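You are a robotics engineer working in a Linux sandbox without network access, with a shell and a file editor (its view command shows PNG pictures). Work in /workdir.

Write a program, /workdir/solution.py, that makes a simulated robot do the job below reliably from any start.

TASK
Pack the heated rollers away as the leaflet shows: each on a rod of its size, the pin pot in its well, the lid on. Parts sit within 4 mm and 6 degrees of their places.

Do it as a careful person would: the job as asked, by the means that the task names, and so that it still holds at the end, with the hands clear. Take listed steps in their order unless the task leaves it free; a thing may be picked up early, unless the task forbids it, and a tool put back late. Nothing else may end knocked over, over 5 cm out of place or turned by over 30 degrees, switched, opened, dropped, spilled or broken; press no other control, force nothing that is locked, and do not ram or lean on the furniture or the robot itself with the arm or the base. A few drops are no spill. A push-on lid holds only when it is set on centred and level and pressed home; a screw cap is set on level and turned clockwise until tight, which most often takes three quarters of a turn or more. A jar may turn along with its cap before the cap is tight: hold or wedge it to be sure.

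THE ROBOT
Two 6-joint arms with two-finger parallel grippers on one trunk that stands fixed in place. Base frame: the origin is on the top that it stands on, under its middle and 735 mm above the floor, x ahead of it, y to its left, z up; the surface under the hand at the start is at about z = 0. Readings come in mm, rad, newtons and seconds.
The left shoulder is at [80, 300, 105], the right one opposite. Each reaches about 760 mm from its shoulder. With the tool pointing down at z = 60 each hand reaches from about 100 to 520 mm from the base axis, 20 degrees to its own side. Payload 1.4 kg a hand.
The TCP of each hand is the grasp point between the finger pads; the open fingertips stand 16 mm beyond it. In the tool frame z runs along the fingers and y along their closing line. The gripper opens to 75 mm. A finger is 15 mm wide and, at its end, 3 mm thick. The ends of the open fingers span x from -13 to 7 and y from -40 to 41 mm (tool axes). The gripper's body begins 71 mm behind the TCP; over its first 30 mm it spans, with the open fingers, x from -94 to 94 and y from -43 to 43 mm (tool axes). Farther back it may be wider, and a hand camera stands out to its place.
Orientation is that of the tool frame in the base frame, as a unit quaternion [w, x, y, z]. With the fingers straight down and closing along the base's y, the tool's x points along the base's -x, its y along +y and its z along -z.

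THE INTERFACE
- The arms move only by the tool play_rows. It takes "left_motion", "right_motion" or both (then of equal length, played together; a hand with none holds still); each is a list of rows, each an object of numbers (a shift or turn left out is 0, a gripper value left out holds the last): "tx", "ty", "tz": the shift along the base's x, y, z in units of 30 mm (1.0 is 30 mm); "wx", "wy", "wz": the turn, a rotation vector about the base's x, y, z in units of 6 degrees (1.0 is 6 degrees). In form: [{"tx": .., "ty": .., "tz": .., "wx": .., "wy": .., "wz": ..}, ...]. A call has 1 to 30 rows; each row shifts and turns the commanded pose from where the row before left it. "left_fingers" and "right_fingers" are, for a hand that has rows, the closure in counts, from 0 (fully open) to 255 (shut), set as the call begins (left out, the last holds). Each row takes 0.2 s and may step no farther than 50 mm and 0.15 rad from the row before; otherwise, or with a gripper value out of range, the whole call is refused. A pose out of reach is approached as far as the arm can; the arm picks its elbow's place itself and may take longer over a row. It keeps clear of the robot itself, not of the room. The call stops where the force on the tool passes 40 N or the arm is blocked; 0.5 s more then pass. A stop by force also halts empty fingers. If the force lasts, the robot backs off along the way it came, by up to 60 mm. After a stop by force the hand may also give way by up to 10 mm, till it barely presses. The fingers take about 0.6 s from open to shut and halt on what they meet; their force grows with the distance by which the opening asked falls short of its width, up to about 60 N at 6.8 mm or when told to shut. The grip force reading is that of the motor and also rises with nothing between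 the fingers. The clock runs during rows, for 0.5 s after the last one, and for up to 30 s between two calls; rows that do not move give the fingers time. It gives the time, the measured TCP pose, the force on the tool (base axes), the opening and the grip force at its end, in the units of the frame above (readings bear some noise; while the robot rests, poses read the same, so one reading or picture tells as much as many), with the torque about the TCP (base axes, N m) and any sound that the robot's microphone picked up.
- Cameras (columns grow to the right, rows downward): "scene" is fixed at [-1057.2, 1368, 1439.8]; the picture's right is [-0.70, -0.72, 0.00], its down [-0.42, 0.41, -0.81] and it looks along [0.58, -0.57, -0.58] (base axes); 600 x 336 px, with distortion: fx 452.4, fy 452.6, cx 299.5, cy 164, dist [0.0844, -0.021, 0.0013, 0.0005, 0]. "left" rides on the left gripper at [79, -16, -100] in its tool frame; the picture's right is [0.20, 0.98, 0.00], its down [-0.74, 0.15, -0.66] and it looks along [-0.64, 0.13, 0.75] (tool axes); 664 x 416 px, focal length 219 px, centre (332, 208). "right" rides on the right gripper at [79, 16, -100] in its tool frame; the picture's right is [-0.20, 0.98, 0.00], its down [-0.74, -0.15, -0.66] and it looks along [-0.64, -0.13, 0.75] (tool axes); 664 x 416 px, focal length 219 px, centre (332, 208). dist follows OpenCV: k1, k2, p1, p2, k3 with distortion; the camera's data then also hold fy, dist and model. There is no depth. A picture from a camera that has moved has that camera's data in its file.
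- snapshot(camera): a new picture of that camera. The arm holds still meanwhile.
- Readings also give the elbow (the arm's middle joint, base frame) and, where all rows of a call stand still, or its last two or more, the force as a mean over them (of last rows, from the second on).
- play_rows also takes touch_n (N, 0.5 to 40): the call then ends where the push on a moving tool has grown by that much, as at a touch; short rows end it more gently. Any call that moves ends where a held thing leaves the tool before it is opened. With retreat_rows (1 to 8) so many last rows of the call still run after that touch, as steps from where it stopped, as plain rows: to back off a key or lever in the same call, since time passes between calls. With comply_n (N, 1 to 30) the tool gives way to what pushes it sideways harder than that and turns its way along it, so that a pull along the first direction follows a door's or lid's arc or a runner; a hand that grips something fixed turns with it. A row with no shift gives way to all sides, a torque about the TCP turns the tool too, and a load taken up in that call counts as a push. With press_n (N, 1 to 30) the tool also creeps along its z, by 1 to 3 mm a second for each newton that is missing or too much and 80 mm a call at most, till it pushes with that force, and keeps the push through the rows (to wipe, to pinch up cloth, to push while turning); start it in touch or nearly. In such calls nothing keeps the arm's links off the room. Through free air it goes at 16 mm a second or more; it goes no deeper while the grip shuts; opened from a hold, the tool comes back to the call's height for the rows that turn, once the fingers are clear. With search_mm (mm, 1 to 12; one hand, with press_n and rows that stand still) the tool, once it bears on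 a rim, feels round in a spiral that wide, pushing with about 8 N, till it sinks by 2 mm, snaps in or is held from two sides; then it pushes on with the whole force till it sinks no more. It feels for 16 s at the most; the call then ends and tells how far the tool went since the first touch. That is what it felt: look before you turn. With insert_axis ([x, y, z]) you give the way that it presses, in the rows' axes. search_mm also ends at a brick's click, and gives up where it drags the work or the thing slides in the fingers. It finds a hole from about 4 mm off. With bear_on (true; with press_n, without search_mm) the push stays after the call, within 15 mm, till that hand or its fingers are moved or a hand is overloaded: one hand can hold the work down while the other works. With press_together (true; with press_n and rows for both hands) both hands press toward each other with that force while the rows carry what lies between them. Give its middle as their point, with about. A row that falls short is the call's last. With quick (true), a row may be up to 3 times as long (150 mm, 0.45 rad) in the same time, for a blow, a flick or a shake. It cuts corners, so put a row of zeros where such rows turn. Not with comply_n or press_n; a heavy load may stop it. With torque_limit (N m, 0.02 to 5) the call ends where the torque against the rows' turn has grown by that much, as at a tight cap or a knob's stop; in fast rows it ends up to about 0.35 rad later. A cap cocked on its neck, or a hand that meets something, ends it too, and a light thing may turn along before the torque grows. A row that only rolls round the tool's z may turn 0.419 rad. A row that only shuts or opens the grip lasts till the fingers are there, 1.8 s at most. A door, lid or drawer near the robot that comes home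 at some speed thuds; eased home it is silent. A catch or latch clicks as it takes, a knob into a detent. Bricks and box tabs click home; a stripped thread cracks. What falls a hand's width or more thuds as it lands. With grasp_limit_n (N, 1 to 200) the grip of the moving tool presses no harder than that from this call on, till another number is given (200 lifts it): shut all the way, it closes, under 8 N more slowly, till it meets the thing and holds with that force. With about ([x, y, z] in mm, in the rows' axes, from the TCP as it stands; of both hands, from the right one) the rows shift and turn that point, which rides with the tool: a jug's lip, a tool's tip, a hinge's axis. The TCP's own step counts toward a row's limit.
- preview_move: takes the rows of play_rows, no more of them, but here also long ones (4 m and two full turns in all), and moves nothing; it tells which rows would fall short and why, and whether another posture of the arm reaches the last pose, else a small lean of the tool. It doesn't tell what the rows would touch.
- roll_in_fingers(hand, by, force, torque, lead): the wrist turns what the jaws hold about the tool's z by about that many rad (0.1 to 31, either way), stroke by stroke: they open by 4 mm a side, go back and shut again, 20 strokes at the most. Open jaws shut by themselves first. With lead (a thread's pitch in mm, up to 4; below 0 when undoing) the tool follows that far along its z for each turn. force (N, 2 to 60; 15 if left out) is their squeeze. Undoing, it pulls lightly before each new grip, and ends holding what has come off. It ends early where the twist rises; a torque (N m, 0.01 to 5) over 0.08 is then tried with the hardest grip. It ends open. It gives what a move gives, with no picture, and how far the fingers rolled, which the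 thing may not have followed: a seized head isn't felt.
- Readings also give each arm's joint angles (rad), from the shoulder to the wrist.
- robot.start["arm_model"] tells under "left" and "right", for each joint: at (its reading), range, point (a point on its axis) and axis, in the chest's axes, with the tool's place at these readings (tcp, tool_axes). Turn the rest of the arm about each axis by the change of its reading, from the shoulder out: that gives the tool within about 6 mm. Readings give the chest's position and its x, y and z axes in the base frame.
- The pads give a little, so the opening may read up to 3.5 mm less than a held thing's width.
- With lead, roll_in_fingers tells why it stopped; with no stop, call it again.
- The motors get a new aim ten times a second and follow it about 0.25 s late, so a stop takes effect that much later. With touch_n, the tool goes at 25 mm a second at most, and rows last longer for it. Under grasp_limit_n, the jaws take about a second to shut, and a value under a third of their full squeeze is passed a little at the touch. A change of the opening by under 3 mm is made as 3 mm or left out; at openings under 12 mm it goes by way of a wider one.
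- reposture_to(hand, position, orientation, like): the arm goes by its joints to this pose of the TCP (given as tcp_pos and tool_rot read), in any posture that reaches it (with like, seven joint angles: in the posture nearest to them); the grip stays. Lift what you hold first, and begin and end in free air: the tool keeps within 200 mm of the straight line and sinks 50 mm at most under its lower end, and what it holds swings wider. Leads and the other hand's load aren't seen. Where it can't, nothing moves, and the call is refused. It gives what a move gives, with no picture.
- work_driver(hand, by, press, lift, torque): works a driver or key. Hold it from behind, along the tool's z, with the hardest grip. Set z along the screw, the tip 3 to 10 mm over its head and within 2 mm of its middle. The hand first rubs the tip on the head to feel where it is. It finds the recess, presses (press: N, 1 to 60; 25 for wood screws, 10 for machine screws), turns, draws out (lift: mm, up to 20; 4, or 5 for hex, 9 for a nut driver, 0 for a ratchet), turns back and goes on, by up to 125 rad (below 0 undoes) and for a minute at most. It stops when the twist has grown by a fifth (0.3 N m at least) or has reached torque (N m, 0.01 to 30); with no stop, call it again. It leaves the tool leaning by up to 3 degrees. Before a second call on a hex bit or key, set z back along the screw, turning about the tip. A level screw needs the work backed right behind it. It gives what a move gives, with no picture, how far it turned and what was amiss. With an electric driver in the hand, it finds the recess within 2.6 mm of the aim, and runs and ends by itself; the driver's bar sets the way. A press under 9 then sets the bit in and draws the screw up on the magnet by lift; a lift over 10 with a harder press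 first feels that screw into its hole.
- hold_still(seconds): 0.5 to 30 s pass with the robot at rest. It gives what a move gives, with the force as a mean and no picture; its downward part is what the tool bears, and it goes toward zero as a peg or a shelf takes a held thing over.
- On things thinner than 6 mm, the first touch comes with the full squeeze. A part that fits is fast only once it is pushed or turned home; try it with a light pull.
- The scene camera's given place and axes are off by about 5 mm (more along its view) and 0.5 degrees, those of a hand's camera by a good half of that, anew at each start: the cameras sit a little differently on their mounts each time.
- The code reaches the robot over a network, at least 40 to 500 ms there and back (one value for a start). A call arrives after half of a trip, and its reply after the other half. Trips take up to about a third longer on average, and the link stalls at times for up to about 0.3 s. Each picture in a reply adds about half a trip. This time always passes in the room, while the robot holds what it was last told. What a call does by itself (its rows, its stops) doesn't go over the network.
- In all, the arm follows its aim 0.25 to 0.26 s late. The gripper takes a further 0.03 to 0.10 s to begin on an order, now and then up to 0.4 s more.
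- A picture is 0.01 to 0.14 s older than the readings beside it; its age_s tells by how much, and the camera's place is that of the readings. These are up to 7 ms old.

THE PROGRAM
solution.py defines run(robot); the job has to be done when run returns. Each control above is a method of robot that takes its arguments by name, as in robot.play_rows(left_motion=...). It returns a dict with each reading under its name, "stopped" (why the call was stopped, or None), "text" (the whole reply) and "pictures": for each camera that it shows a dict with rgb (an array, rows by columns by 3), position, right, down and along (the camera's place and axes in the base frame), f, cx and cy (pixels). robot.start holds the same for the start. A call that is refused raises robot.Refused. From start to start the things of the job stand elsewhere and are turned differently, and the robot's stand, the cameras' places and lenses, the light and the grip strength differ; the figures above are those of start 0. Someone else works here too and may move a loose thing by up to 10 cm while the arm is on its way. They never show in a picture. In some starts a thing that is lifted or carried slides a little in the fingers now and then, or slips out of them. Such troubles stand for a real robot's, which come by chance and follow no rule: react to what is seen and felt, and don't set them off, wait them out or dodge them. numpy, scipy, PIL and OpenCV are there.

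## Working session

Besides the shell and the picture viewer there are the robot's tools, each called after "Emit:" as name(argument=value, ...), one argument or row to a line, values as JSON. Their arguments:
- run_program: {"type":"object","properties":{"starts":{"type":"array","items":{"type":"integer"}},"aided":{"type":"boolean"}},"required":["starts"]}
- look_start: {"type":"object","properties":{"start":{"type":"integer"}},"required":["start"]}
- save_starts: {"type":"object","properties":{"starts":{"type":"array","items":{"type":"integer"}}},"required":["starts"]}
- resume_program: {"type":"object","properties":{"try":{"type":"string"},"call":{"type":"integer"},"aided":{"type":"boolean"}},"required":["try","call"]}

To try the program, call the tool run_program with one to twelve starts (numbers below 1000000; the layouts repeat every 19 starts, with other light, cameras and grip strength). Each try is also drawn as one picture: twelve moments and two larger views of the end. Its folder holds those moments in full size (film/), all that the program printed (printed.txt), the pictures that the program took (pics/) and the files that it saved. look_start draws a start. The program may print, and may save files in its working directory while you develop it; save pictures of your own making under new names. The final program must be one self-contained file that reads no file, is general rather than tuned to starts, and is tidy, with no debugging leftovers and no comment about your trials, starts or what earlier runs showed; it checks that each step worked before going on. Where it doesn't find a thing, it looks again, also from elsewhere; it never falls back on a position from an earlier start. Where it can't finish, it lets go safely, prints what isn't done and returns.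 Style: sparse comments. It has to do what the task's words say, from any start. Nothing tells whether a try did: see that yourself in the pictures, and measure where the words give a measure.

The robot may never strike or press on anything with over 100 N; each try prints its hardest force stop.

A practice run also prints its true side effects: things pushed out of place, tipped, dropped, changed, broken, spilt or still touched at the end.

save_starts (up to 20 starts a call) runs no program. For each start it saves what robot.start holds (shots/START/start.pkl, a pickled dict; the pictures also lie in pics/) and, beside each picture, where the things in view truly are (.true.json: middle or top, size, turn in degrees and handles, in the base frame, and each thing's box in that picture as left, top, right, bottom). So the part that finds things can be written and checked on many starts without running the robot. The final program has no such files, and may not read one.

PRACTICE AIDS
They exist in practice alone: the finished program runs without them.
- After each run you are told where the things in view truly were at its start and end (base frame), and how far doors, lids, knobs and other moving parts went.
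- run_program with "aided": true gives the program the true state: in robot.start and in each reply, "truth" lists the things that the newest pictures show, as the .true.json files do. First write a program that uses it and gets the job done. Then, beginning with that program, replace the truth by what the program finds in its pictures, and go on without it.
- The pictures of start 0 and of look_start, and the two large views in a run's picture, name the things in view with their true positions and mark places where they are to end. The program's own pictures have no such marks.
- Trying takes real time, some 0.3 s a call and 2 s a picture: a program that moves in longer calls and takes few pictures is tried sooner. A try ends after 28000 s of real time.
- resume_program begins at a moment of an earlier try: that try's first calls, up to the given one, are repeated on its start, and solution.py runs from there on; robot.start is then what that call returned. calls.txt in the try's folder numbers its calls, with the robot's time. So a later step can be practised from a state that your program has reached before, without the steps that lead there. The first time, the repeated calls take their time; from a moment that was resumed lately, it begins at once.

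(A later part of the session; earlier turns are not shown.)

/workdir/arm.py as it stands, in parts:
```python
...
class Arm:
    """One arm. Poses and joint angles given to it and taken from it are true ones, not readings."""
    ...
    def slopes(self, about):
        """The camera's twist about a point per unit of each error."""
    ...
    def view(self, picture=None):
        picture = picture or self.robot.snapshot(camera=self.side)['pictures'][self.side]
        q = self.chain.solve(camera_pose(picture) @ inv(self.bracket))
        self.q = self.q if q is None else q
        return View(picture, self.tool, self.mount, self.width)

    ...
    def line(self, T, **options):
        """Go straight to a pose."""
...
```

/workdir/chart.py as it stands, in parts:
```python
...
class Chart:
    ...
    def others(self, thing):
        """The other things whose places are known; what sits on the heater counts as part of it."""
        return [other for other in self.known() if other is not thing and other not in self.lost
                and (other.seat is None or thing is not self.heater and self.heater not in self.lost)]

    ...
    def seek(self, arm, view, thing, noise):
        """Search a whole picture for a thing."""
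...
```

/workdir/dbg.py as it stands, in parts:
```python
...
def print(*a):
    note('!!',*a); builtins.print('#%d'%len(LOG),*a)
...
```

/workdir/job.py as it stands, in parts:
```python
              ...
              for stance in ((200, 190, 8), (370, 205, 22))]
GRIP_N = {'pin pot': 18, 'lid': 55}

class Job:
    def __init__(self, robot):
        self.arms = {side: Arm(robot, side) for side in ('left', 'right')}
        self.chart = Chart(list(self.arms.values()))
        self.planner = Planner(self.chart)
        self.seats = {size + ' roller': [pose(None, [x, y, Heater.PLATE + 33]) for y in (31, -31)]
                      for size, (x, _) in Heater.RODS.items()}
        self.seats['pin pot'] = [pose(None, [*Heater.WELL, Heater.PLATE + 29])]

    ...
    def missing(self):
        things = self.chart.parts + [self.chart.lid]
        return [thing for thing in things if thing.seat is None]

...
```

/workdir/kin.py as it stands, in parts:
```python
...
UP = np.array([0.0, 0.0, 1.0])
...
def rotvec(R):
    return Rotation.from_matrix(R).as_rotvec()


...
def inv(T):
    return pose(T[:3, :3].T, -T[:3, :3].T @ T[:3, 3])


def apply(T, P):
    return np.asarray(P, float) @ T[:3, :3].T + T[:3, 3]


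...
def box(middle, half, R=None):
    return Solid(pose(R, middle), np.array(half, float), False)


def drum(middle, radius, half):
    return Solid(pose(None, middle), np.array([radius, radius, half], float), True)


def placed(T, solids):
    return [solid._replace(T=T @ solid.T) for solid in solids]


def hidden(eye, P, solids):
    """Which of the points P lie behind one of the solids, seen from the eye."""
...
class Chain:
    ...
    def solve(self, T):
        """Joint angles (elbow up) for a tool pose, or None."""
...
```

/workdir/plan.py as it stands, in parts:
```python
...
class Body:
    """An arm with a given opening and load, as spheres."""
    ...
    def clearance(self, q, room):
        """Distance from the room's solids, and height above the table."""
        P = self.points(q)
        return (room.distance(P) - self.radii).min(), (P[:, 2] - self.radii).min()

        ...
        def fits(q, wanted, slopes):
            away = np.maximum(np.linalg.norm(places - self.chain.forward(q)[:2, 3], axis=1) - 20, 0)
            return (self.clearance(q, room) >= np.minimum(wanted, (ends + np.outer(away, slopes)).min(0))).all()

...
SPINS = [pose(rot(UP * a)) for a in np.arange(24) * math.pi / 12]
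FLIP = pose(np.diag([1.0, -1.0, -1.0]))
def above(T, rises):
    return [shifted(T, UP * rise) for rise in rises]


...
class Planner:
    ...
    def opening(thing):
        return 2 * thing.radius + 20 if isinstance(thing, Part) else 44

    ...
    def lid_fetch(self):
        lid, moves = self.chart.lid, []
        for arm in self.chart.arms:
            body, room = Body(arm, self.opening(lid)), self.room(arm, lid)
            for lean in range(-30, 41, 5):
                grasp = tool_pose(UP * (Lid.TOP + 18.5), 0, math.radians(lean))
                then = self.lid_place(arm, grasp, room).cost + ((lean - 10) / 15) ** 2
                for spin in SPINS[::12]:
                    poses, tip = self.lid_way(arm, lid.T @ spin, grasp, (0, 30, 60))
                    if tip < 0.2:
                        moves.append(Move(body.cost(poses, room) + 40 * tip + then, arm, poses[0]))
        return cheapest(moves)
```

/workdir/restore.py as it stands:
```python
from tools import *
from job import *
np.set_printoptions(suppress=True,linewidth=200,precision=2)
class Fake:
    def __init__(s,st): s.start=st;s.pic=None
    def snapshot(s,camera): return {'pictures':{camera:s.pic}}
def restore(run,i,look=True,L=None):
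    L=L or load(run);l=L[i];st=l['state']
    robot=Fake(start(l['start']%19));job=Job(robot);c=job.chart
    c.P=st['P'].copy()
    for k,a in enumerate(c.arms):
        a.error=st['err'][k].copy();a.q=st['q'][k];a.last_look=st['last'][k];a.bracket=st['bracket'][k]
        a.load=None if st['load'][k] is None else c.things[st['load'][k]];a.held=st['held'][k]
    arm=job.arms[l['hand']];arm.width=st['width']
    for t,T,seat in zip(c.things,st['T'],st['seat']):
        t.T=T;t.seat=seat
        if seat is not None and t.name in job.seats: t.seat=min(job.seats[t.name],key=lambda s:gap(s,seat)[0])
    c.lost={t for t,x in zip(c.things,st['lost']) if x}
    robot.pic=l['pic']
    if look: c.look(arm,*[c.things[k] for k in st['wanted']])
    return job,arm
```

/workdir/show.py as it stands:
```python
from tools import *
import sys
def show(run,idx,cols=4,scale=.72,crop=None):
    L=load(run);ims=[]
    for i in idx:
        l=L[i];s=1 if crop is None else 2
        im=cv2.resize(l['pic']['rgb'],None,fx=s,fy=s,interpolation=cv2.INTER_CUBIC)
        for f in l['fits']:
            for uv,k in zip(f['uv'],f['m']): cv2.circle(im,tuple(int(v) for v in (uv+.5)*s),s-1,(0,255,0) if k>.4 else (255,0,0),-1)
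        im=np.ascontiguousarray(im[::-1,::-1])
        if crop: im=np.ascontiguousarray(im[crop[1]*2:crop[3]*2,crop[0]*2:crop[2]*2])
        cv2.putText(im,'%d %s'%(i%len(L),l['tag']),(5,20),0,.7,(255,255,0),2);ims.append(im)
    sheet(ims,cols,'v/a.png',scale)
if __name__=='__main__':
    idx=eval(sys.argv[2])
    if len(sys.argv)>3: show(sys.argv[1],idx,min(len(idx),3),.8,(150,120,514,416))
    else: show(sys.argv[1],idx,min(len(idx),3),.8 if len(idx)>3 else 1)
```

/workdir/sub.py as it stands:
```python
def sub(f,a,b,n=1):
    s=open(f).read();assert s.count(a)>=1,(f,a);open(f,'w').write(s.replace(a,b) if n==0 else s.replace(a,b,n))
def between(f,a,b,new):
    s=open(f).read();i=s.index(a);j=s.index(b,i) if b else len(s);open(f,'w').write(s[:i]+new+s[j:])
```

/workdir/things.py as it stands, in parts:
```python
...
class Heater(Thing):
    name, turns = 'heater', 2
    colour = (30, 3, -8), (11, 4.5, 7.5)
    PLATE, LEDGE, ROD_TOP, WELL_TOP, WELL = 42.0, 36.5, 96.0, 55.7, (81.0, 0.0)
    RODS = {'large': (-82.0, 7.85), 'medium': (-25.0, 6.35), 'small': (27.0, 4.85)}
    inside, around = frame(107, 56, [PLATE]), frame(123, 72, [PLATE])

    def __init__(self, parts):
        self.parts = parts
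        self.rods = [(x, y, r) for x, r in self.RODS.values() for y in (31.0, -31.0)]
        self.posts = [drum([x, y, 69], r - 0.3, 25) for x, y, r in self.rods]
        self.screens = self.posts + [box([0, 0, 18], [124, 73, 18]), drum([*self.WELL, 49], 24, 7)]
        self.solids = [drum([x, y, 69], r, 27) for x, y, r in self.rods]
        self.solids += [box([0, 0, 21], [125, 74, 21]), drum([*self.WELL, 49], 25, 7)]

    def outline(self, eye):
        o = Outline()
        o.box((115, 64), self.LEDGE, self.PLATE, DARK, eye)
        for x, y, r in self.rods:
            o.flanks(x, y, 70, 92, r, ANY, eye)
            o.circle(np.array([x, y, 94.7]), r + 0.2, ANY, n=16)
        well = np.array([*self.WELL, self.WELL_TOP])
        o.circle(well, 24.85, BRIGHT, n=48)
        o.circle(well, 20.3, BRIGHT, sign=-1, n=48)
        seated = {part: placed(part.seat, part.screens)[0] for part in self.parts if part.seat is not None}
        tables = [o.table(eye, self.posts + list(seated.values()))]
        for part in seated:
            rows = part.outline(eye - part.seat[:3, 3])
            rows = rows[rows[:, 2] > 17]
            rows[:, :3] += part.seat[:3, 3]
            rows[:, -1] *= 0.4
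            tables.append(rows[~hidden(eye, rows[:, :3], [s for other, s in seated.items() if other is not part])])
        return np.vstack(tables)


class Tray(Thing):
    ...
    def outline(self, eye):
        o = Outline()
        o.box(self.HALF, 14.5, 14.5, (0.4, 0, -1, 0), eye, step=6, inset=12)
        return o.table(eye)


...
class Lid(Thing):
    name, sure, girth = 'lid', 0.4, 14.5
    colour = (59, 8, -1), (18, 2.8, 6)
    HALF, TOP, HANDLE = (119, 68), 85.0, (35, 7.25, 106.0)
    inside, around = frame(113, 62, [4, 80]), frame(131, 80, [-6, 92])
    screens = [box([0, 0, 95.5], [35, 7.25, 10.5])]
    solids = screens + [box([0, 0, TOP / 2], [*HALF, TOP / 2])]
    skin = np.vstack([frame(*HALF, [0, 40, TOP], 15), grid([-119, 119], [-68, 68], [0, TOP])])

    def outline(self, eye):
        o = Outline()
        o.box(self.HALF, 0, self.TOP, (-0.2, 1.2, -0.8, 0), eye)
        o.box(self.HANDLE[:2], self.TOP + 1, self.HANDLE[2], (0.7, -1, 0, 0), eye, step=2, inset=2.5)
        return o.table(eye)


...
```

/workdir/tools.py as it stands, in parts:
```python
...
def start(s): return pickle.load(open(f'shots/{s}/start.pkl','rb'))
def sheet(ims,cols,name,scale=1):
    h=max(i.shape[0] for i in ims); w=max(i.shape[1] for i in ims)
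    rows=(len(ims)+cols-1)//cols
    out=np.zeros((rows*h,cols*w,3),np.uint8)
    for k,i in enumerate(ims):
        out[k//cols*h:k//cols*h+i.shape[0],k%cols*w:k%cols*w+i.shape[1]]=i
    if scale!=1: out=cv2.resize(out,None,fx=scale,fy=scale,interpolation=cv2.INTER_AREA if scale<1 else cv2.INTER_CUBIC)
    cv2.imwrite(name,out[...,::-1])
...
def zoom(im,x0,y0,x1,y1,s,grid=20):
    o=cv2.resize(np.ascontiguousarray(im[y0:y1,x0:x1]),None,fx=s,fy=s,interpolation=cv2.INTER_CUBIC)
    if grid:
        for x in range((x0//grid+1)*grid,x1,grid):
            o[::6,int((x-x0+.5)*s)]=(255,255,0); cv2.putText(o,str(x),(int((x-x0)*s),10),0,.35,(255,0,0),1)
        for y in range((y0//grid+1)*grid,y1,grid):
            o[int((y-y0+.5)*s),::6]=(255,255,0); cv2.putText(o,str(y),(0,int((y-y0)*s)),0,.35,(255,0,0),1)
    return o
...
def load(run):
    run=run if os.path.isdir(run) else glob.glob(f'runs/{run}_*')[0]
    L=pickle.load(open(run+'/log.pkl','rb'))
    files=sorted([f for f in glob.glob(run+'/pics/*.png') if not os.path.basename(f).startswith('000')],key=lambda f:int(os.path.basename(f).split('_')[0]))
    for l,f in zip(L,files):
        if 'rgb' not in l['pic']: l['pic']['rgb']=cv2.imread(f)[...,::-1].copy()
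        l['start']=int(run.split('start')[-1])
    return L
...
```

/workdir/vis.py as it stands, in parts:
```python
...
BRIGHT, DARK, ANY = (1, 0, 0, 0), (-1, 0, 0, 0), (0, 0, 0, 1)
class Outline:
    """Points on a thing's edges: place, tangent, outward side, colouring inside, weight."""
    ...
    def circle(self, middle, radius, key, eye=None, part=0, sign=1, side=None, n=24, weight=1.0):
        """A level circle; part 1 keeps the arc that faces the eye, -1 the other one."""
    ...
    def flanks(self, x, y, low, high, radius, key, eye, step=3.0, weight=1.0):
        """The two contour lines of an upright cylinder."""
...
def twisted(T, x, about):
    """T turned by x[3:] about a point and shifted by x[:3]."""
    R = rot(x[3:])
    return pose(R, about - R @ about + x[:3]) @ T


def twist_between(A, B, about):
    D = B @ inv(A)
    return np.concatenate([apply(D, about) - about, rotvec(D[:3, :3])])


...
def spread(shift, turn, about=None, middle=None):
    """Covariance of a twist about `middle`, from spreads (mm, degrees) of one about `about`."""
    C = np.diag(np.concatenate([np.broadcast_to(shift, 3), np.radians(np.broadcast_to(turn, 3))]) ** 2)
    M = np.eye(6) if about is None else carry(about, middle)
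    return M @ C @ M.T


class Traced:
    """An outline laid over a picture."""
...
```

```bash
cd /workdir && cat > geo3.py <<'EOF'
from restore import *
import sys
def boxx(o,nh,low,fh,high,key,eye,step,inset,corners=True):
    sides = np.array([[1, 0, 0], [0, 1, 0], [-1, 0, 0], [0, -1, 0]], float)
    faces = [eye @ n > nh[k % 2] for k, n in enumerate(sides)]
    for k,n in enumerate(sides):
        half=nh if faces[k] else fh
        m, middle = sides[(k + 1) % 4], n * half[k % 2]
        reach, z = m * (round(nh[1 - k % 2]/4)*4 - inset), UP * (low if faces[k] else high)
        o.line(middle - reach + z, middle + reach + z, -UP if faces[k] else n, key, step)
        if corners and faces[k] != faces[(k + 1) % 4]:
            c=n*nh[k%2]+m*nh[1-k%2];c2=n*fh[k%2]+m*fh[1-k%2]
            o.line(c+UP*(low+inset),c2+UP*(high-inset),n+m,key,step)
def make(parts,lid):
    H=Heater([])
    def shape(eye,G,full=False):
        o=Outline()
        boxx(o,(G['nx'],G['ny']),G['LEDGE'],(G['fx'],G['fy']),G['PLATE'],DARK,eye,4.01,6,False)
        for x,y,r in H.rods:
            o.flanks(x,y,70,92,r+G['dr'],ANY,eye);o.circle(np.array([x,y,G['rod']]),r+G['dr2'],ANY,n=16)
        w=np.array([G['wx'],0,G['wz']]);o.circle(w,G['wo'],BRIGHT,n=48);o.circle(np.array([G['wx'],0,G['wz2']]),G['wi'],BRIGHT,sign=-1,n=48)
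        if lid:
            boxx(o,(G['lx'],G['ly']),G['lb'],(G['tx'],G['ty']),G['lt'],(-0.2,1.2,-0.8,0),eye,4.01,3)
            boxx(o,(G['hx'],G['hy']),G['hb'],(G['gx'],G['gy']),G['ht'],(0.7,-1,0,0),eye,2.01,3)
        seated={p:placed(s,p.screens)[0] for p,s in parts}
        hs=[box([0,0,131],[34,6,9])] if lid else []
        rows=np.vstack(o.rows)
        T=[rows if full else rows[~hidden(eye,rows[:,:3],H.posts+list(seated.values())+hs)]]
        for p,s in parts:
            r=p.outline(eye-s[:3,3]);r=r[r[:,2]>17];r[:,:3]+=s[:3,3];r[:,-1]*=.5
            if isinstance(p,Pot): r[:,2]+=G['pot']
            T.append(r if full else r[~hidden(eye,r[:,:3],[x for q,x in seated.items() if q is not p]+hs)])
        return np.vstack(T)
    return shape
def bundle(items,G,free,iters=10):
    for it in range(iters):
        sig=max(0.8,3*0.75**it)
        n=len(free);A=np.eye(n)*0.05;b=np.zeros(n);keep=[]
        for v,T,prior,cov,scr,shape in items:
            eye=apply(inv(T),v.eye);full=shape(eye,G,True);vis=shape(eye,G)
            tr=Traced(v,lambda e:vis,T,scr); tr.seek(int(2.5*sig+1))
            idx=[np.argmin(np.abs(full[:,:3]-p).sum(1)) for p in tr.local]
            about=prior[:3,3];J=tr.slopes(about);K=[]
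            for k in free:
                g=dict(G);g[k]+=1e-5;f2=shape(eye,g,True)
                d=(f2-full)[idx,:3]/1e-5 if len(f2)==len(full) else np.zeros((len(idx),3))
                K.append((J[:,:3]*(d@T[:3,:3].T)).sum(1))
            K=np.array(K).T
            p=tr.strength*np.exp(-.5*(tr.offset/sig)**2);tot=p.sum(1)+1e-9
            w=tr.weight*tot/(tot+.15);r=(p*tr.offset).sum(1)/tot
            S=np.linalg.inv(cov);away=twist_between(prior,T,about)
            Hpp=(J.T*w)@J+S;Hpg=(J.T*w)@K;bp=J.T@(w*r)-S@away;Hi=np.linalg.inv(Hpp)
            A+=(K.T*w)@K-Hpg.T@Hi@Hpg;b+=K.T@(w*r)-Hpg.T@Hi@bp
            keep.append((Hi,Hpg,bp,np.sqrt((w*r*r).sum()/w.sum())))
        d=np.linalg.solve(A,b)*1.3
        for k,x in zip(free,d): G[k]+=x
        for item,(Hi,Hpg,bp,_) in zip(items,keep): item[1]=twisted(item[1],Hi@(bp-Hpg@d),item[2][:3,3])
        print({k:round(float(x),1) for k,x in G.items()},'rms',np.mean([k[3] for k in keep]).round(3)) if it in (3,iters-2,iters-1) else 0
items=[]
for s in (1,2,4,5,6):
    run='runs/011_start%d'%s;L=load(run)
    on=[i for i,l in enumerate(L) if any(t['name']=='roller heater lid' and t['centre'][2]==89 for t in l['truth'] or [])]
    first=on[0];cand=[i for i in range(first,min(first+21,len(L)))]+[i for i in range(0,first-8) if L[i]['tag'] in ('confirm','survey')]
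    for i in cand:
        job,arm=restore(run,i,L=L);c=job.chart;f=c.fits.get(c.heater)
        if f is None or f.mass<70 or np.linalg.norm(c.view.eye-c.heater.T[:3,3])>430: continue
        c.view.maps={};c.view.rgb=c.view.hues=None
        items.append([c.view,f.T,f.T,spread(5,2),[x for o in c.others(c.heater) if o is not c.lid for x in placed(o.T,o.screens)],make([(p,p.seat) for p in c.parts if p.seat is not None],i>=first)])
    print(s,len(items))
G=dict(nx=115,ny=64,LEDGE=36.5,fx=115,fy=64,PLATE=42,dr=0,dr2=.2,rod=94.7,wx=81,wz=55.7,wz2=55.7,wo=24.85,wi=20.3,pot=0,lx=119,ly=68,lb=36,tx=119,ty=68,lt=119,hx=35,hy=7.25,hb=121,gx=35,gy=7.25,ht=142)
bundle(items,G,list(G),12)
EOF
time python geo3.py
```

```text
1 14
2 32
4 43
5 60
6 78
{'nx': 114.3, 'ny': 63.3, 'LEDGE': 34.7, 'fx': 114.5, 'fy': 63.6, 'PLATE': 41.6, 'dr': -0.5, 'dr2': 0.1, 'rod': 94.0, 'wx': 80.9, 'wz': 55.6, 'wz2': 54.2, 'wo': 24.7, 'wi': 20.3, 'pot': -1.2, 'lx': 118.8, 'ly': 67.8, 'lb': 36.8, 'tx': 118.5, 'ty': 67.4, 'lt': 116.9, 'hx': 34.4, 'hy': 7.4, 'hb': 119.5, 'gx': 34.1, 'gy': 7.4, 'ht': 140.2} rms 0.617
{'nx': 114.5, 'ny': 63.6, 'LEDGE': 35.3, 'fx': 114.6, 'fy': 63.7, 'PLATE': 41.6, 'dr': -0.5, 'dr2': 0.2, 'rod': 94.1, 'wx': 80.9, 'wz': 55.7, 'wz2': 54.2, 'wo': 24.7, 'wi': 20.3, 'pot': -1.2, 'lx': 118.9, 'ly': 67.5, 'lb': 36.4, 'tx': 118.5, 'ty': 67.4, 'lt': 116.9, 'hx': 34.5, 'hy': 7.5, 'hb': 119.7, 'gx': 34.1, 'gy': 7.4, 'ht': 140.3} rms 0.479
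{'nx': 114.5, 'ny': 63.6, 'LEDGE': 35.3, 'fx': 114.6, 'fy': 63.7, 'PLATE': 41.6, 'dr': -0.5, 'dr2': 0.2, 'rod': 94.1, 'wx': 80.9, 'wz': 55.7, 'wz2': 54.2, 'wo': 24.7, 'wi': 20.3, 'pot': -1.2, 'lx': 118.9, 'ly': 67.5, 'lb': 36.4, 'tx': 118.5, 'ty': 67.4, 'lt': 116.9, 'hx': 34.5, 'hy': 7.5, 'hb': 119.7, 'gx': 34.1, 'gy': 7.4, 'ht': 140.3} rms 0.477
real	2m43.543s
user	2m43.016s
sys	0m0.792s
```

```bash
cd /workdir && python - <<'EOF'
from sub import *
sub('things.py',"42.0, 36.5, 96.0, 55.7, (81.0, 0.0)","42.3, 36.0, 96.0, 56.2, (81.0, 0.0)")
sub('things.py',"o.box((115, 64), self.LEDGE","o.box((114.6, 63.7), self.LEDGE")
sub('things.py',"o.flanks(x, y, 70, 92, r, ANY, eye)","o.flanks(x, y, 70, 92, r - 0.3, ANY, eye)")
sub('things.py',"r - 0.3, 25) for x, y, r in self.rods]","r - 0.6, 25) for x, y, r in self.rods]")
sub('things.py',"o.circle(well, 24.85, BRIGHT, n=48)\n        o.circle(well, 20.3,","o.circle(well, 24.75, BRIGHT, n=48)\n        o.circle(well - 1.3 * UP, 20.3,")
sub('things.py',"drum([*self.WELL, 49], 24, 7)","drum([*self.WELL, 49], 24, 6.5)")
sub('things.py',"(119, 68), 85.0, (35, 7.25, 106.0)","(118.7, 67.5), 81.7, (34.3, 7.4, 105.0)")
sub('things.py',"screens = [box([0, 0, 95.5], [35, 7.25, 10.5])]","screens = [box([0, 0, 94], [35, 7.5, 12])]")
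sub('things.py',"self.HANDLE[:2], self.TOP + 1,","self.HANDLE[:2], self.TOP + 2.7,")
sub('things.py',"name, sure, girth = 'lid', 0.4, 14.5","name, sure, girth = 'lid', 0.4, 16.0")
sub('plan.py',"Lid.TOP + 18.5","Lid.TOP + 21.5")
sub('job.py',"Heater.PLATE + 33]","75.3]")
sub('job.py',"Heater.PLATE + 29]","70.6]")
sub('job.py',"'lid': 55","'lid': 45")
EOF
cat > t1.py <<'EOF'
from restore import *
job,arm=restore('runs/011_start3',-1)
P=job.planner;part=job.missing()[0];print(part.T)
for a in job.chart.arms:
    room=P.room(a,part)
    for lean in P.LYING_LEANS+(-57,50,75):
        body, grasp = Body(a, P.opening(part)), P.grasp(part, lean)
        for end in (part.T,part.T@FLIP):
            for sp in SPINS:
                t=end@sp@grasp
                if t[2,2]<-.65 and abs(t[2,1])<.3:
                    qs=[a.solve(x,.06) for x in above(t,P.RISES)]
                    if qs[0] is not None: print(a.side,lean,round(t[2,1],2),[None if q is None else round(body.clearance(q,room)[0],1) for q in qs])
EOF
python t1.py | sed 's/np.float64//g'; grep -B12 -A6 "does not reach" runs/011_start2/log.txt | cut -c1-170
```

```text
[[   0.97   -0.      0.23  231.11]
 [   0.23   -0.     -0.97 -216.07]
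 [   0.      1.     -0.     19.3 ]
 [   0.      0.      0.      1.  ]]
left -47 0.26 [(-2.9), (13.8), (19.3)]
left -47 0.0 [(1.3), (18.6), (20.8)]
left -47 -0.26 [(-2.8), (8.5), (20.9)]
left -57 0.26 [(-2.9), (13.3), (19.1)]
left -57 0.0 [(0.8), (17.9), (20.8)]
left -57 -0.26 [(-4.2), (7.2), (20.7)]
right 62 -0.26 [(-2.9), (13.6), (28.3)]
right 62 0.0 [(1.0), (21.0), (25.5)]
right 62 0.26 [(-2.8), (13.5), (26.3)]
right 62 -0.26 [(-2.9), (13.7), (19.3)]
right 62 -0.0 [(1.1), (17.9), (20.8)]
right 62 0.26 [(-3.0), (8.8), (20.2)]
right 57 -0.26 [(-3.4), (13.8), (27.8)]
right 57 0.0 [(1.2), (21.2), (25.3)]
right 57 0.26 [(-3.9), (13.7), (26.5)]
right 57 -0.26 [(-3.5), (13.8), (19.3)]
right 57 -0.0 [(-2.4), (17.6), (20.8)]
right 57 0.26 [(-7.5), (9.0), (17.2)]
right 67 -0.26 [(-2.7), (13.5), (28.6)]
right 67 0.0 [(0.9), (20.9), (25.8)]
right 67 0.26 [(-2.8), (13.5), (26.1)]
right 67 -0.26 [(-2.7), (13.6), (19.4)]
right 67 -0.0 [(1.0), (17.5), (20.8)]
right 67 0.26 [(-2.6), (8.4), (20.5)]
right -47 0.26 [(-2.9), (13.8), (27.4)]
right -57 0.26 [(-2.9), (13.3), (27.0)]
right -57 -0.0 [(0.7), (20.7), (25.6)]
right -57 -0.26 [(-2.8), (13.2), (26.6)]
right 50 -0.26 [(-4.2), (14.1), (27.2)]
right 50 0.0 [(0.5), (19.8), (25.2)]
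right 50 0.26 [(-5.4), (12.0), (26.9)]
right 50 -0.26 [(-12.0), (6.3), (19.5)]
right 50 -0.0 [(-16.1), (3.8), (20.8)]
right 50 0.26 [(-21.0), (-1.2), (15.6)]
right 75 -0.26 [(-3.1), (13.6), (28.7)]
right 75 0.0 [(1.0), (21.0), (26.4)]
right 75 0.26 [(-3.0), (13.5), (26.1)]
right 75 -0.26 [(-3.1), (13.6), (19.6)]
right 75 -0.0 [(1.1), (17.1), (20.8)]
right 75 0.26 [(-3.1), (7.7), (20.3)]
#44 pick r  med 0.75/61 [ 392.9 -189.6   76.3] tru[ 407. -179.   75.] inhand [ 9.   0.7 14.4] [-30.   -0.1] LOST lea
    r travel<insert 18 err [-1.1 -4.5 -2.2] F [-3.1 -4.1 -2.4] w 30.2 22.3 t 243.1
#45 insert r  hea 0.78/205 [341.9 153.1   2.9] tru[350. 156.  48.] med 0.71/60 [352.8 126.5 144.6] tru[359. 129. 142.] inhand [10.7  0.1 16.4] [-27.1   0.5] LOST lea
    r centre<insert 3 err [-0.5  1.3 -1.1] F [-1.9 -2.7 -1.7] w 30.2 22.3 t 245.1
#46 centre r  hea 0.79/204 [342.6 153.4   2.8] tru[350. 156.  48.] med 0.73/60 [364.  117.3 133.4] tru[370. 119. 132.] inhand [10.8 -0.2 16.5] [-27.2   0.4] LOST lea
      away [ 0.8 -1.7 55.9] tilt 0.5
    r centre<insert 2 err [ 0.4 -2.9 -1.6] F [-1.5 -2.8 -1.1] w 30.2 22.6 t 246.9
#47 centre r  hea 0.78/200 [342.8 153.7   2.7] tru[350. 156.  48.] med 0.71/58 [363.4 120.7 137.8] tru[369. 122. 135.] inhand [10.9  0.1 16.4] [-27.2   0.6] LOST lea
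      away [ 0.1  2.  60.3] tilt 0.7
    r centre<insert 2 err [-1.4  0.1 -3.2] F [ 1.9  3.2 -0.1] w 30.2 21.9 t 248.7
#48 centre r  hea 0.80/209 [343.4 153.8   2.7] tru[350. 156.  48.] med 0.72/59 [363.1 117.3 130.1] tru[368. 118. 127.] inhand [11.1 -0.2 16.3] [-27.1   0.4] LOST lea
      away [-1.4 -2.4 52.7] tilt 0.9
!! the right arm does not reach that far
    r travel<set_down 11 err [-1.4 -0.   0.3] F [ 0.3 -1.3  0.9] w 30.2 22.1 t 253.3
#49 set_down r  med 0.80/65 [339.1 -53.9  81. ] tru[349. -49.  79.] inhand [11.5  0.3 15.8] [-26.8   0.1] LOST lea
    r reach<set_down 5 err [-2.  -3.3 -1.6] F [ 1.1 -0.1  1.1] w 30.2 22.7 t 255.8
    r reach<set_down 2 err [-1.2 -0.4 -2.1] F [-1.4 -2.3 -1.1] w 30.2 22.2 t 256.8
#50 set_down r  med 0.81/67 [340.4 -50.6  50.1] tru[351. -46.  49.] inhand [11.5  0.3 16. ] [-27.    0.7] LOST lea
    r set_down 4 err [-1.8 -2.8 -0.9] F [-0.8 -0.4  1. ] w 30.2 21.8 t 259.1
```

```bash
cd /workdir && cat > moved.py <<'EOF'
import pickle,sys,numpy as np
for run in sys.argv[1:]:
    L=pickle.load(open(run+'/log.pkl','rb'));last={}
    for i,l in enumerate(L):
        for t in l['truth'] or []:
            if t['name'] in('roller tray','roller heater','roller leaflet'):
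                v=np.array(t['centre']+[t['yaw']])
                if t['name'] in last and np.abs(v-last[t['name']][1]).max()>1.5: print(run,t['name'],'#%d..%d'%(last[t['name']][0],i),l['tag'],v-last[t['name']][1])
                last[t['name']]=(i,v)
EOF
python moved.py runs/011_start*; grep -A40 "^#108" runs/011_start5/log.txt | cut -c1-190 | head -42
```

```text
runs/011_start1 roller tray #15..16 pick [2. 3. 0. 1.]
runs/011_start1 roller tray #54..55 pick [9. 3. 0. 1.]
runs/011_start6 roller tray #67..68 pick [7. 1. 0. 1.]
#108 centre l  hea 0.66/105 [350.1 183.6   2.2] tru[362. 173.  48.] pin 0.70/25 [391.  251.6  89.6] tru[399. 238.  90.] inhand [-7.   1.2  3.5] [-34.6  -0.1] 
      away [ 0.1 -2.2 16.5] tilt 0.3
    l centre<insert 2 err [-3.4 -0.5 -2.7] F [ 2.3 -1.   0.7] w 38.9 15.8 t 523.2
#109 centre l  hea 0.69/110 [350.1 184.    2.2] tru[362. 173.  48.] pin 0.73/26 [391.3 254.1  90.4] tru[400. 240.  90.] inhand [-7.   1.4  3.5] [-34.8   0.2] 
      away [ 0.4 -0.1 17.4] tilt 0.1
    l insert 9 err [0.3 0.1 1.4] F [ 0.4 -0.6  1.4] w 38.9 15.9 t 526.4
#110 insert l  hea 0.69/75 [350.  183.7   2.2] tru[362. 173.  48.] pin 0.78/14 [394.8 254.7  78.8] tru[404. 242.  79.] inhand [-7.1  1.2  3.5] [-34.7  -0.2] 
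      away [4.6 1.2 5.8] tilt 1.2
    l withdraw<insert 3 err [-0.7 -1.  -3.8] F [-0.2 -0.6 -1.1] w 38.9 15.2 t 528.4
    l centre<insert 2 err [ 1.2  1.5 -0.6] F [ 2.1 -0.8  0. ] w 38.9 15.3 t 529.6
#111 centre l  hea 0.67/106 [349.6 183.8   2.2] tru[362. 173.  48.] pin 0.73/26 [390.2 252.9  89.9] tru[399. 239.  90.] inhand [-7.2  1.3  3.5] [-34.7  -0.4] 
      away [ 0.  -1.2 16.9] tilt 0.2
    l centre<insert 2 err [ 0.6 -0.1 -1.7] F [ 1.6 -1.1 -0.2] w 38.9 15.3 t 531.4
#112 centre l  hea 0.69/110 [349.6 184.    2.2] tru[362. 173.  48.] pin 0.72/26 [389.2 253.2  89.5] tru[398. 239.  89.] inhand [-7.   1.7  3.3] [-34.8   0.1] 
      away [-1.1 -1.2 16.5] tilt 0.6
    l centre<insert 2 err [-4.  -0.2 -3.3] F [-3.4  1.4 -1.5] w 38.9 15.5 t 533.3
#113 centre l  hea 0.68/107 [349.6 183.    2.2] tru[362. 173.  48.] pin 0.72/26 [391.8 254.1  91.1] tru[401. 242.  91.] inhand [-7.   1.4  3.4] [-34.5   0. ] 
      away [ 1.5  1.3 18.1] tilt 0.7
    l centre<insert 2 err [-0.6  1.5 -1. ] F [ 2.2 -0.5 -0.1] w 38.9 15.5 t 535.1
#114 centre l  hea 0.68/108 [349.8 183.2   2.2] tru[362. 173.  48.] pin 0.72/26 [389.9 253.3  90.3] tru[399. 240.  90.] inhand [-7.   1.6  3.3] [-34.9   0.1] 
      away [-1.  -0.2 17.2] tilt 0.6
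    l centre<insert 2 err [-4.5  0.4 -2.6] F [1.7 0.6 0.7] w 38.9 14.9 t 537.0
#115 centre l  hea 0.68/107 [349.6 182.7   2.2] tru[362. 173.  48.] pin 0.74/27 [389.2 253.3  91.1] tru[398. 241.  91.] inhand [-6.9  1.5  3.2] [-34.9   0.1] 
      away [-1.4  0.5 18.1] tilt 0.3
    l centre<insert 2 err [-4.4  1.2 -0.9] F [ 0.7 -0.5  1. ] w 38.9 15.5 t 538.8
#116 centre l  hea 0.67/104 [349.8 182.7   2.2] tru[362. 173.  48.] pin 0.72/26 [390.6 253.4  89.9] tru[399. 241.  90.] inhand [-7.1  1.7  3.5] [-34.6   0.2] 
      away [-0.   0.6 16.9] tilt 0.2
    l insert 9 err [-0.1  1.6  2. ] F [0.4 0.3 2.8] w 38.9 15.3 t 542.0
#117 insert l  hea 0.59/79 [349.5 182.6   2.2] tru[362. 173.  48.] pin 0.79/16 [394.6 253.5  79.5] tru[404. 241.  79.] inhand [-7.   1.5  3. ] [-34.8   0.4] 
      away [4.5 1.  6.5] tilt 0.8
    l withdraw<insert 3 err [-0.9  0.5 -2.4] F [-0.2  0.  -1.5] w 38.9 15.6 t 544.3
!! the pin pot does not go in
    l withdraw<recover 7 err [-0.4 -0.6 -2.8] F [ 0.3 -0.1 -3.2] w 38.9 16.2 t 546.5
    l travel<set_down 7 err [-2.4  1.  -4.3] F [ 1.  -1.8  0.8] w 38.9 15.8 t 549.5
#118 set_down l  pin 0.73/31 [265.3 327.1  74.1] tru[279. 317.  72.] inhand [-7.4  1.4  3.5] [-34.6  -0.4] 
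    l reach<set_down 5 err [-3.1  2.7 -1.5] F [-0.1  0.   0.5] w 38.9 16.0 t 552.1
    l reach<set_down 2 err [-4.1 -0.1 -2.6] F [1.5 0.  0.8] w 38.9 15.5 t 553.3
    l reach<set_down 2 err [-5.1  0.8 -3.8] F [ 0.2  1.6 -1.1] w 38.9 15.7 t 554.5
#119 set_down l  pin 0.74/31 [265.1 324.9  45.1] tru[278. 316.  43.] inhand [-7.2  1.2  3.5] [-34.5  -0.5] 
    l set_down 5 err [-4.   1.  -1.3] F [-0.2  0.5  1.5] w 38.9 15.3 t 557.3
    l set_down 7 err [1.4 1.9 4.9] F [-0.2 -0.4 -1.2] w 38.9 16.0 t 559.4 stopped in row 7 (left hand): the force on the tool changed by as much as was asked; the commanded pose now lies on 
```

```bash
cd /workdir && grep -A9 "^#54 " runs/011_start1/log.txt | cut -c1-230;  grep -A7 "^#15 " runs/011_start1/log.txt | cut -c1-230; grep -A7 "^#67 " runs/011_start6/log.txt | cut -c1-230; grep -h "stopped in" runs/011_start*/log.txt | cut -c1-330 | head -8; python show.py runs/011_start1 "[15,16,54,55]" crop
```

```text
#54 pick r  sma 0.70/78 [ 257.  -121.5   17.8] tru[ 260. -121.   17.] 
    r reach<pick 9 err [-3.5 -1.4  2.1] F [ 1.6 -1.4  3.4] w 45.4 0.1 t 321.2
    r reach<pick 2 err [-5.2 -2.6 -0.5] F [-0.5 -1.2 -1.6] w 45.8 0.1 t 322.4
    r grip<pick 8 err [-2.1 -2.1  0.8] F [ 0.   0.  -0.7] w 25.0 24.6 t 325.5
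    r withdraw<pick 5 err [-0.4 -2.4  0. ] F [-0.6 -0.4 -1.2] w 25.0 24.7 t 327.2
#55 pick r  sma 0.69/57 [ 259.9 -120.2   55.7] tru[ 264. -118.   57.] inhand [16.6 -0.9 20.8] [-59.4  -1. ] 
    r travel<set_down 38 err [-3.7 -4.9  0.2] F [ 0.3 -1.1  1.1] w 25.0 24.3 t 337.9
#56 set_down r  sma 0.70/58 [157.4  -2.5  79.2] tru[164.  -4.  74.] inhand [16.1  0.5 19.7] [-55.9  -0.6] 
    r reach<set_down 5 err [-4.4 -5.7 -1.6] F [-0.8 -0.7 -0.3] w 25.0 24.9 t 340.3
    r reach<set_down 2 err [-1.  -5.4 -2.1] F [-1.8 -0.6 -0.9] w 25.0 24.8 t 341.4
#15 pick r  lar 0.72/80 [ 277.6 -230.9   22.9] tru[ 281. -228.   23.] 
    r reach<pick 7 err [-2.6  1.5  4.7] F [ 1.4 -1.9  7.2] w 57.9 0.1 t 91.7
    r reach<pick 3 err [-0.6  4.3  8.2] F [ 2.6 -2.9  8.9] w 57.9 0.0 t 93.0
    r reach<pick 3 err [-1.5  6.5  9.5] F [0.9 0.8 7.4] w 57.9 0.0 t 94.4
    r grip<pick 8 err [-4.8  5.7  9.1] F [-1.4  0.7  6.3] w 36.2 25.5 t 97.5
    r withdraw<pick 5 err [ 1.9  1.  -1.8] F [ 0.9 -1.1 -1.7] w 36.2 25.6 t 99.2
#16 pick r  lar 0.74/58 [ 272.4 -234.6   56.6] tru[ 276. -231.   56.] inhand [ 9.6 -0.2 15.4] [56.7  1.6] 
    r travel<set_down 34 err [-2.6 -1.7 -2.3] F [-0.3 -0.6  1. ] w 36.2 25.4 t 109.6
#67 pick r  sma 0.80/89 [ 281.4 -213.7   16.3] tru[ 266. -207.   17.] 
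    r reach<pick 7 err [-2.6  0.5 -0.1] F [-2.7 -1.1  3.2] w 45.9 0.4 t 361.2
    r reach<pick 2 err [ 0.  -0.2 -1.2] F [ 0.8  0.2 -2. ] w 45.9 0.1 t 362.6
    r reach<pick 2 err [-1.6  0.   0.6] F [-1.   0.6  1.8] w 45.9 0.1 t 363.9
    r grip<pick 8 err [-2.1  0.3 -0.5] F [-2.2 -0.2  0. ] w 24.9 25.0 t 367.3
    r withdraw<pick 5 err [-0.6  0.1 -1.5] F [-0.3 -0.7 -0.8] w 24.9 25.6 t 369.3
#68 pick r  sma 0.77/64 [ 277.6 -209.2   55.4] tru[ 264. -203.   57.] inhand [18.9 -1.8 17.9] [58.5 -0.6] 
    r travel<set_down 38 err [-2.8 -2.1 -3.7] F [ 0.5 -0.1  0.9] w 24.9 25.8 t 380.6
    r set_down 9 err [2.5 4.6 8.6] F [ 0.1  0.1 -1.9] w 36.2 25.3 t 119.5 stopped in row 8 (right hand): the force on the tool changed by as much as was asked; the commanded pose now lies on the row's line, as far along as the tool got
    r set_down 8 err [-0.9 -1.8  9.4] F [ 0.2  0.7 -2. ] w 25.0 24.9 t 346.6 stopped in row 5 (right hand): the force on the tool changed by as much as was asked; the commanded pose now lies on the row's line, as far along as the tool got
    r set_down 7 err [0.8 4.3 9.4] F [0.3 2.4 0.5] w 36.2 22.4 t 116.7 stopped in row 7 (right hand): the force on the tool changed by as much as was asked; the commanded pose now lies on the row's line, as far along as the tool got
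    r set_down 7 err [-1.7 -1.3  4.9] F [-2.2 -2.2 -0.6] w 30.2 22.0 t 260.8 stopped in row 6 (right hand): the force on the tool changed by as much as was asked; the commanded pose now lies on the row's line, as far along as the tool got
    r insert 13 err [-2.5 -5.  37.1] F [-2.8 -5.5 -6.9] w 24.6 22.2 t 359.0 stopped in row 4 (right hand): the force on the tool changed by as much as was asked; the commanded pose now lies on the row's line, as far along as the tool got
    r set_down 8 err [ 3.5 -0.9  9.8] F [ 0.  -1.3  0. ] w 24.8 21.9 t 396.2 stopped in row 8 (right hand): the force on the tool changed by as much as was asked; the commanded pose now lies on the row's line, as far along as the tool got
    l insert 3 err [1.8 6.2 6.9] F [-1.   0.   2.7] w 38.4 15.9 t 501.8 stopped in row 3 (left hand): the force on the tool changed by as much as was asked; the commanded pose now lies on the row's line, as far along as the tool got
    r set_down 8 err [ 4.   2.2 15.5] F [-1.9 -4.6 -0.4] w 36.2 21.5 t 126.6 stopped in row 6 (right hand): the force on the tool changed by as much as was asked; the commanded pose now lies on the row's line, as far along as the tool got
```

View /workdir/v/a.png

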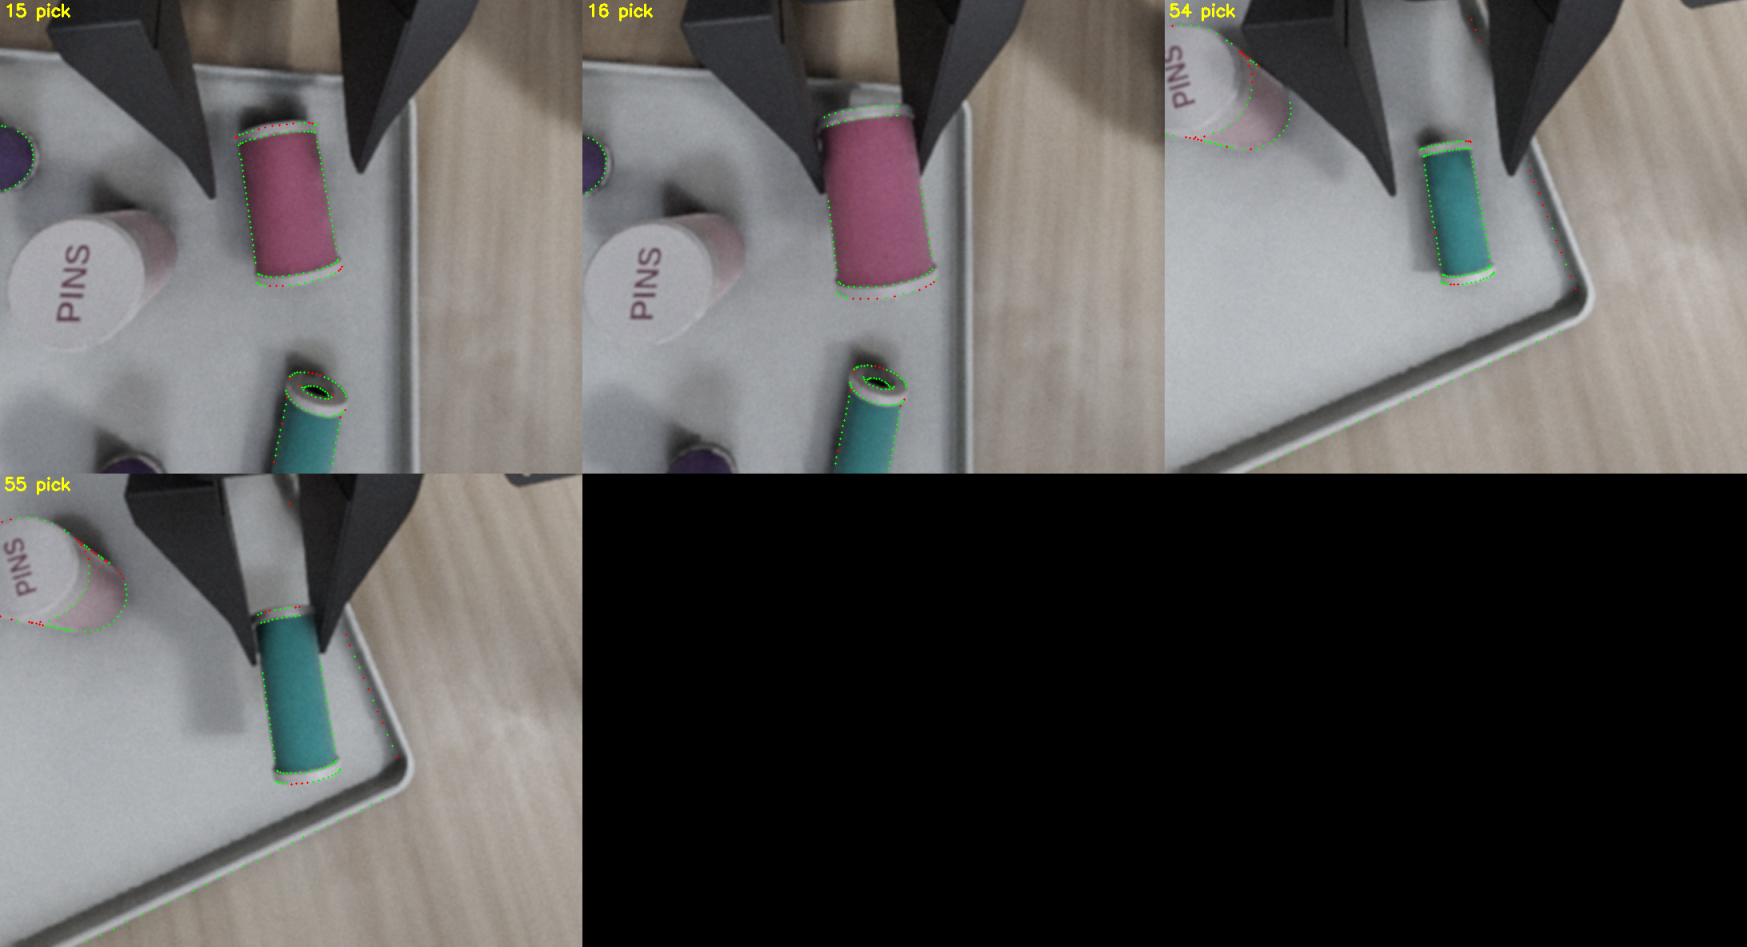

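```bash
cd /workdir && cat > t1.py <<'EOF'
from tools import *
from job import *
np.set_printoptions(suppress=True,linewidth=200,precision=2)
ims=[]
for side in ('left','right'):
    acc=[]
    for s in range(19):
        st=start(s)
        class R: start=st
        a=Arm(R,side);p=st['pictures'][side]
        if s<4: print(side,s,a.bracket[:3,3],np.degrees(rotvec(a.bracket[:3,:3])),p['f'],a.width)
        acc.append(p['rgb'].astype(np.float32))
    m=np.mean(acc,0).astype(np.uint8)
    for im in (m,acc[1].astype(np.uint8),acc[6].astype(np.uint8)):
        g=(255*(im/255.)**.6).astype(np.uint8)
        z=zoom(g,150,140,520,416,1.7,20);ims.append(z)
sheet(ims,3,'v/a.png')
EOF
python t1.py
```

```text
left 0 [  77.43  -16.49 -100.54] [-34.31 -28.02  74.7 ] 219.2 75.0
left 1 [  78.82  -15.45 -100.46] [-34.27 -28.06  74.76] 219.2 74.9
left 2 [  77.73  -16.9  -100.55] [-34.39 -27.99  74.61] 219.2 75.0
left 3 [  77.92  -14.89 -100.46] [-34.29 -27.97  74.8 ] 219.2 75.0
right 0 [  79.53   15.6  -100.09] [-29.56 -36.26  96.87] 219.2 75.0
right 1 [  78.2    15.89 -100.21] [-29.46 -36.23  96.9 ] 219.2 74.9
right 2 [  79.4    16.58 -100.64] [-29.43 -36.18  96.92] 219.2 75.0
right 3 [  78.82   15.3  -100.35] [-29.39 -36.14  96.81] 219.2 75.0
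```

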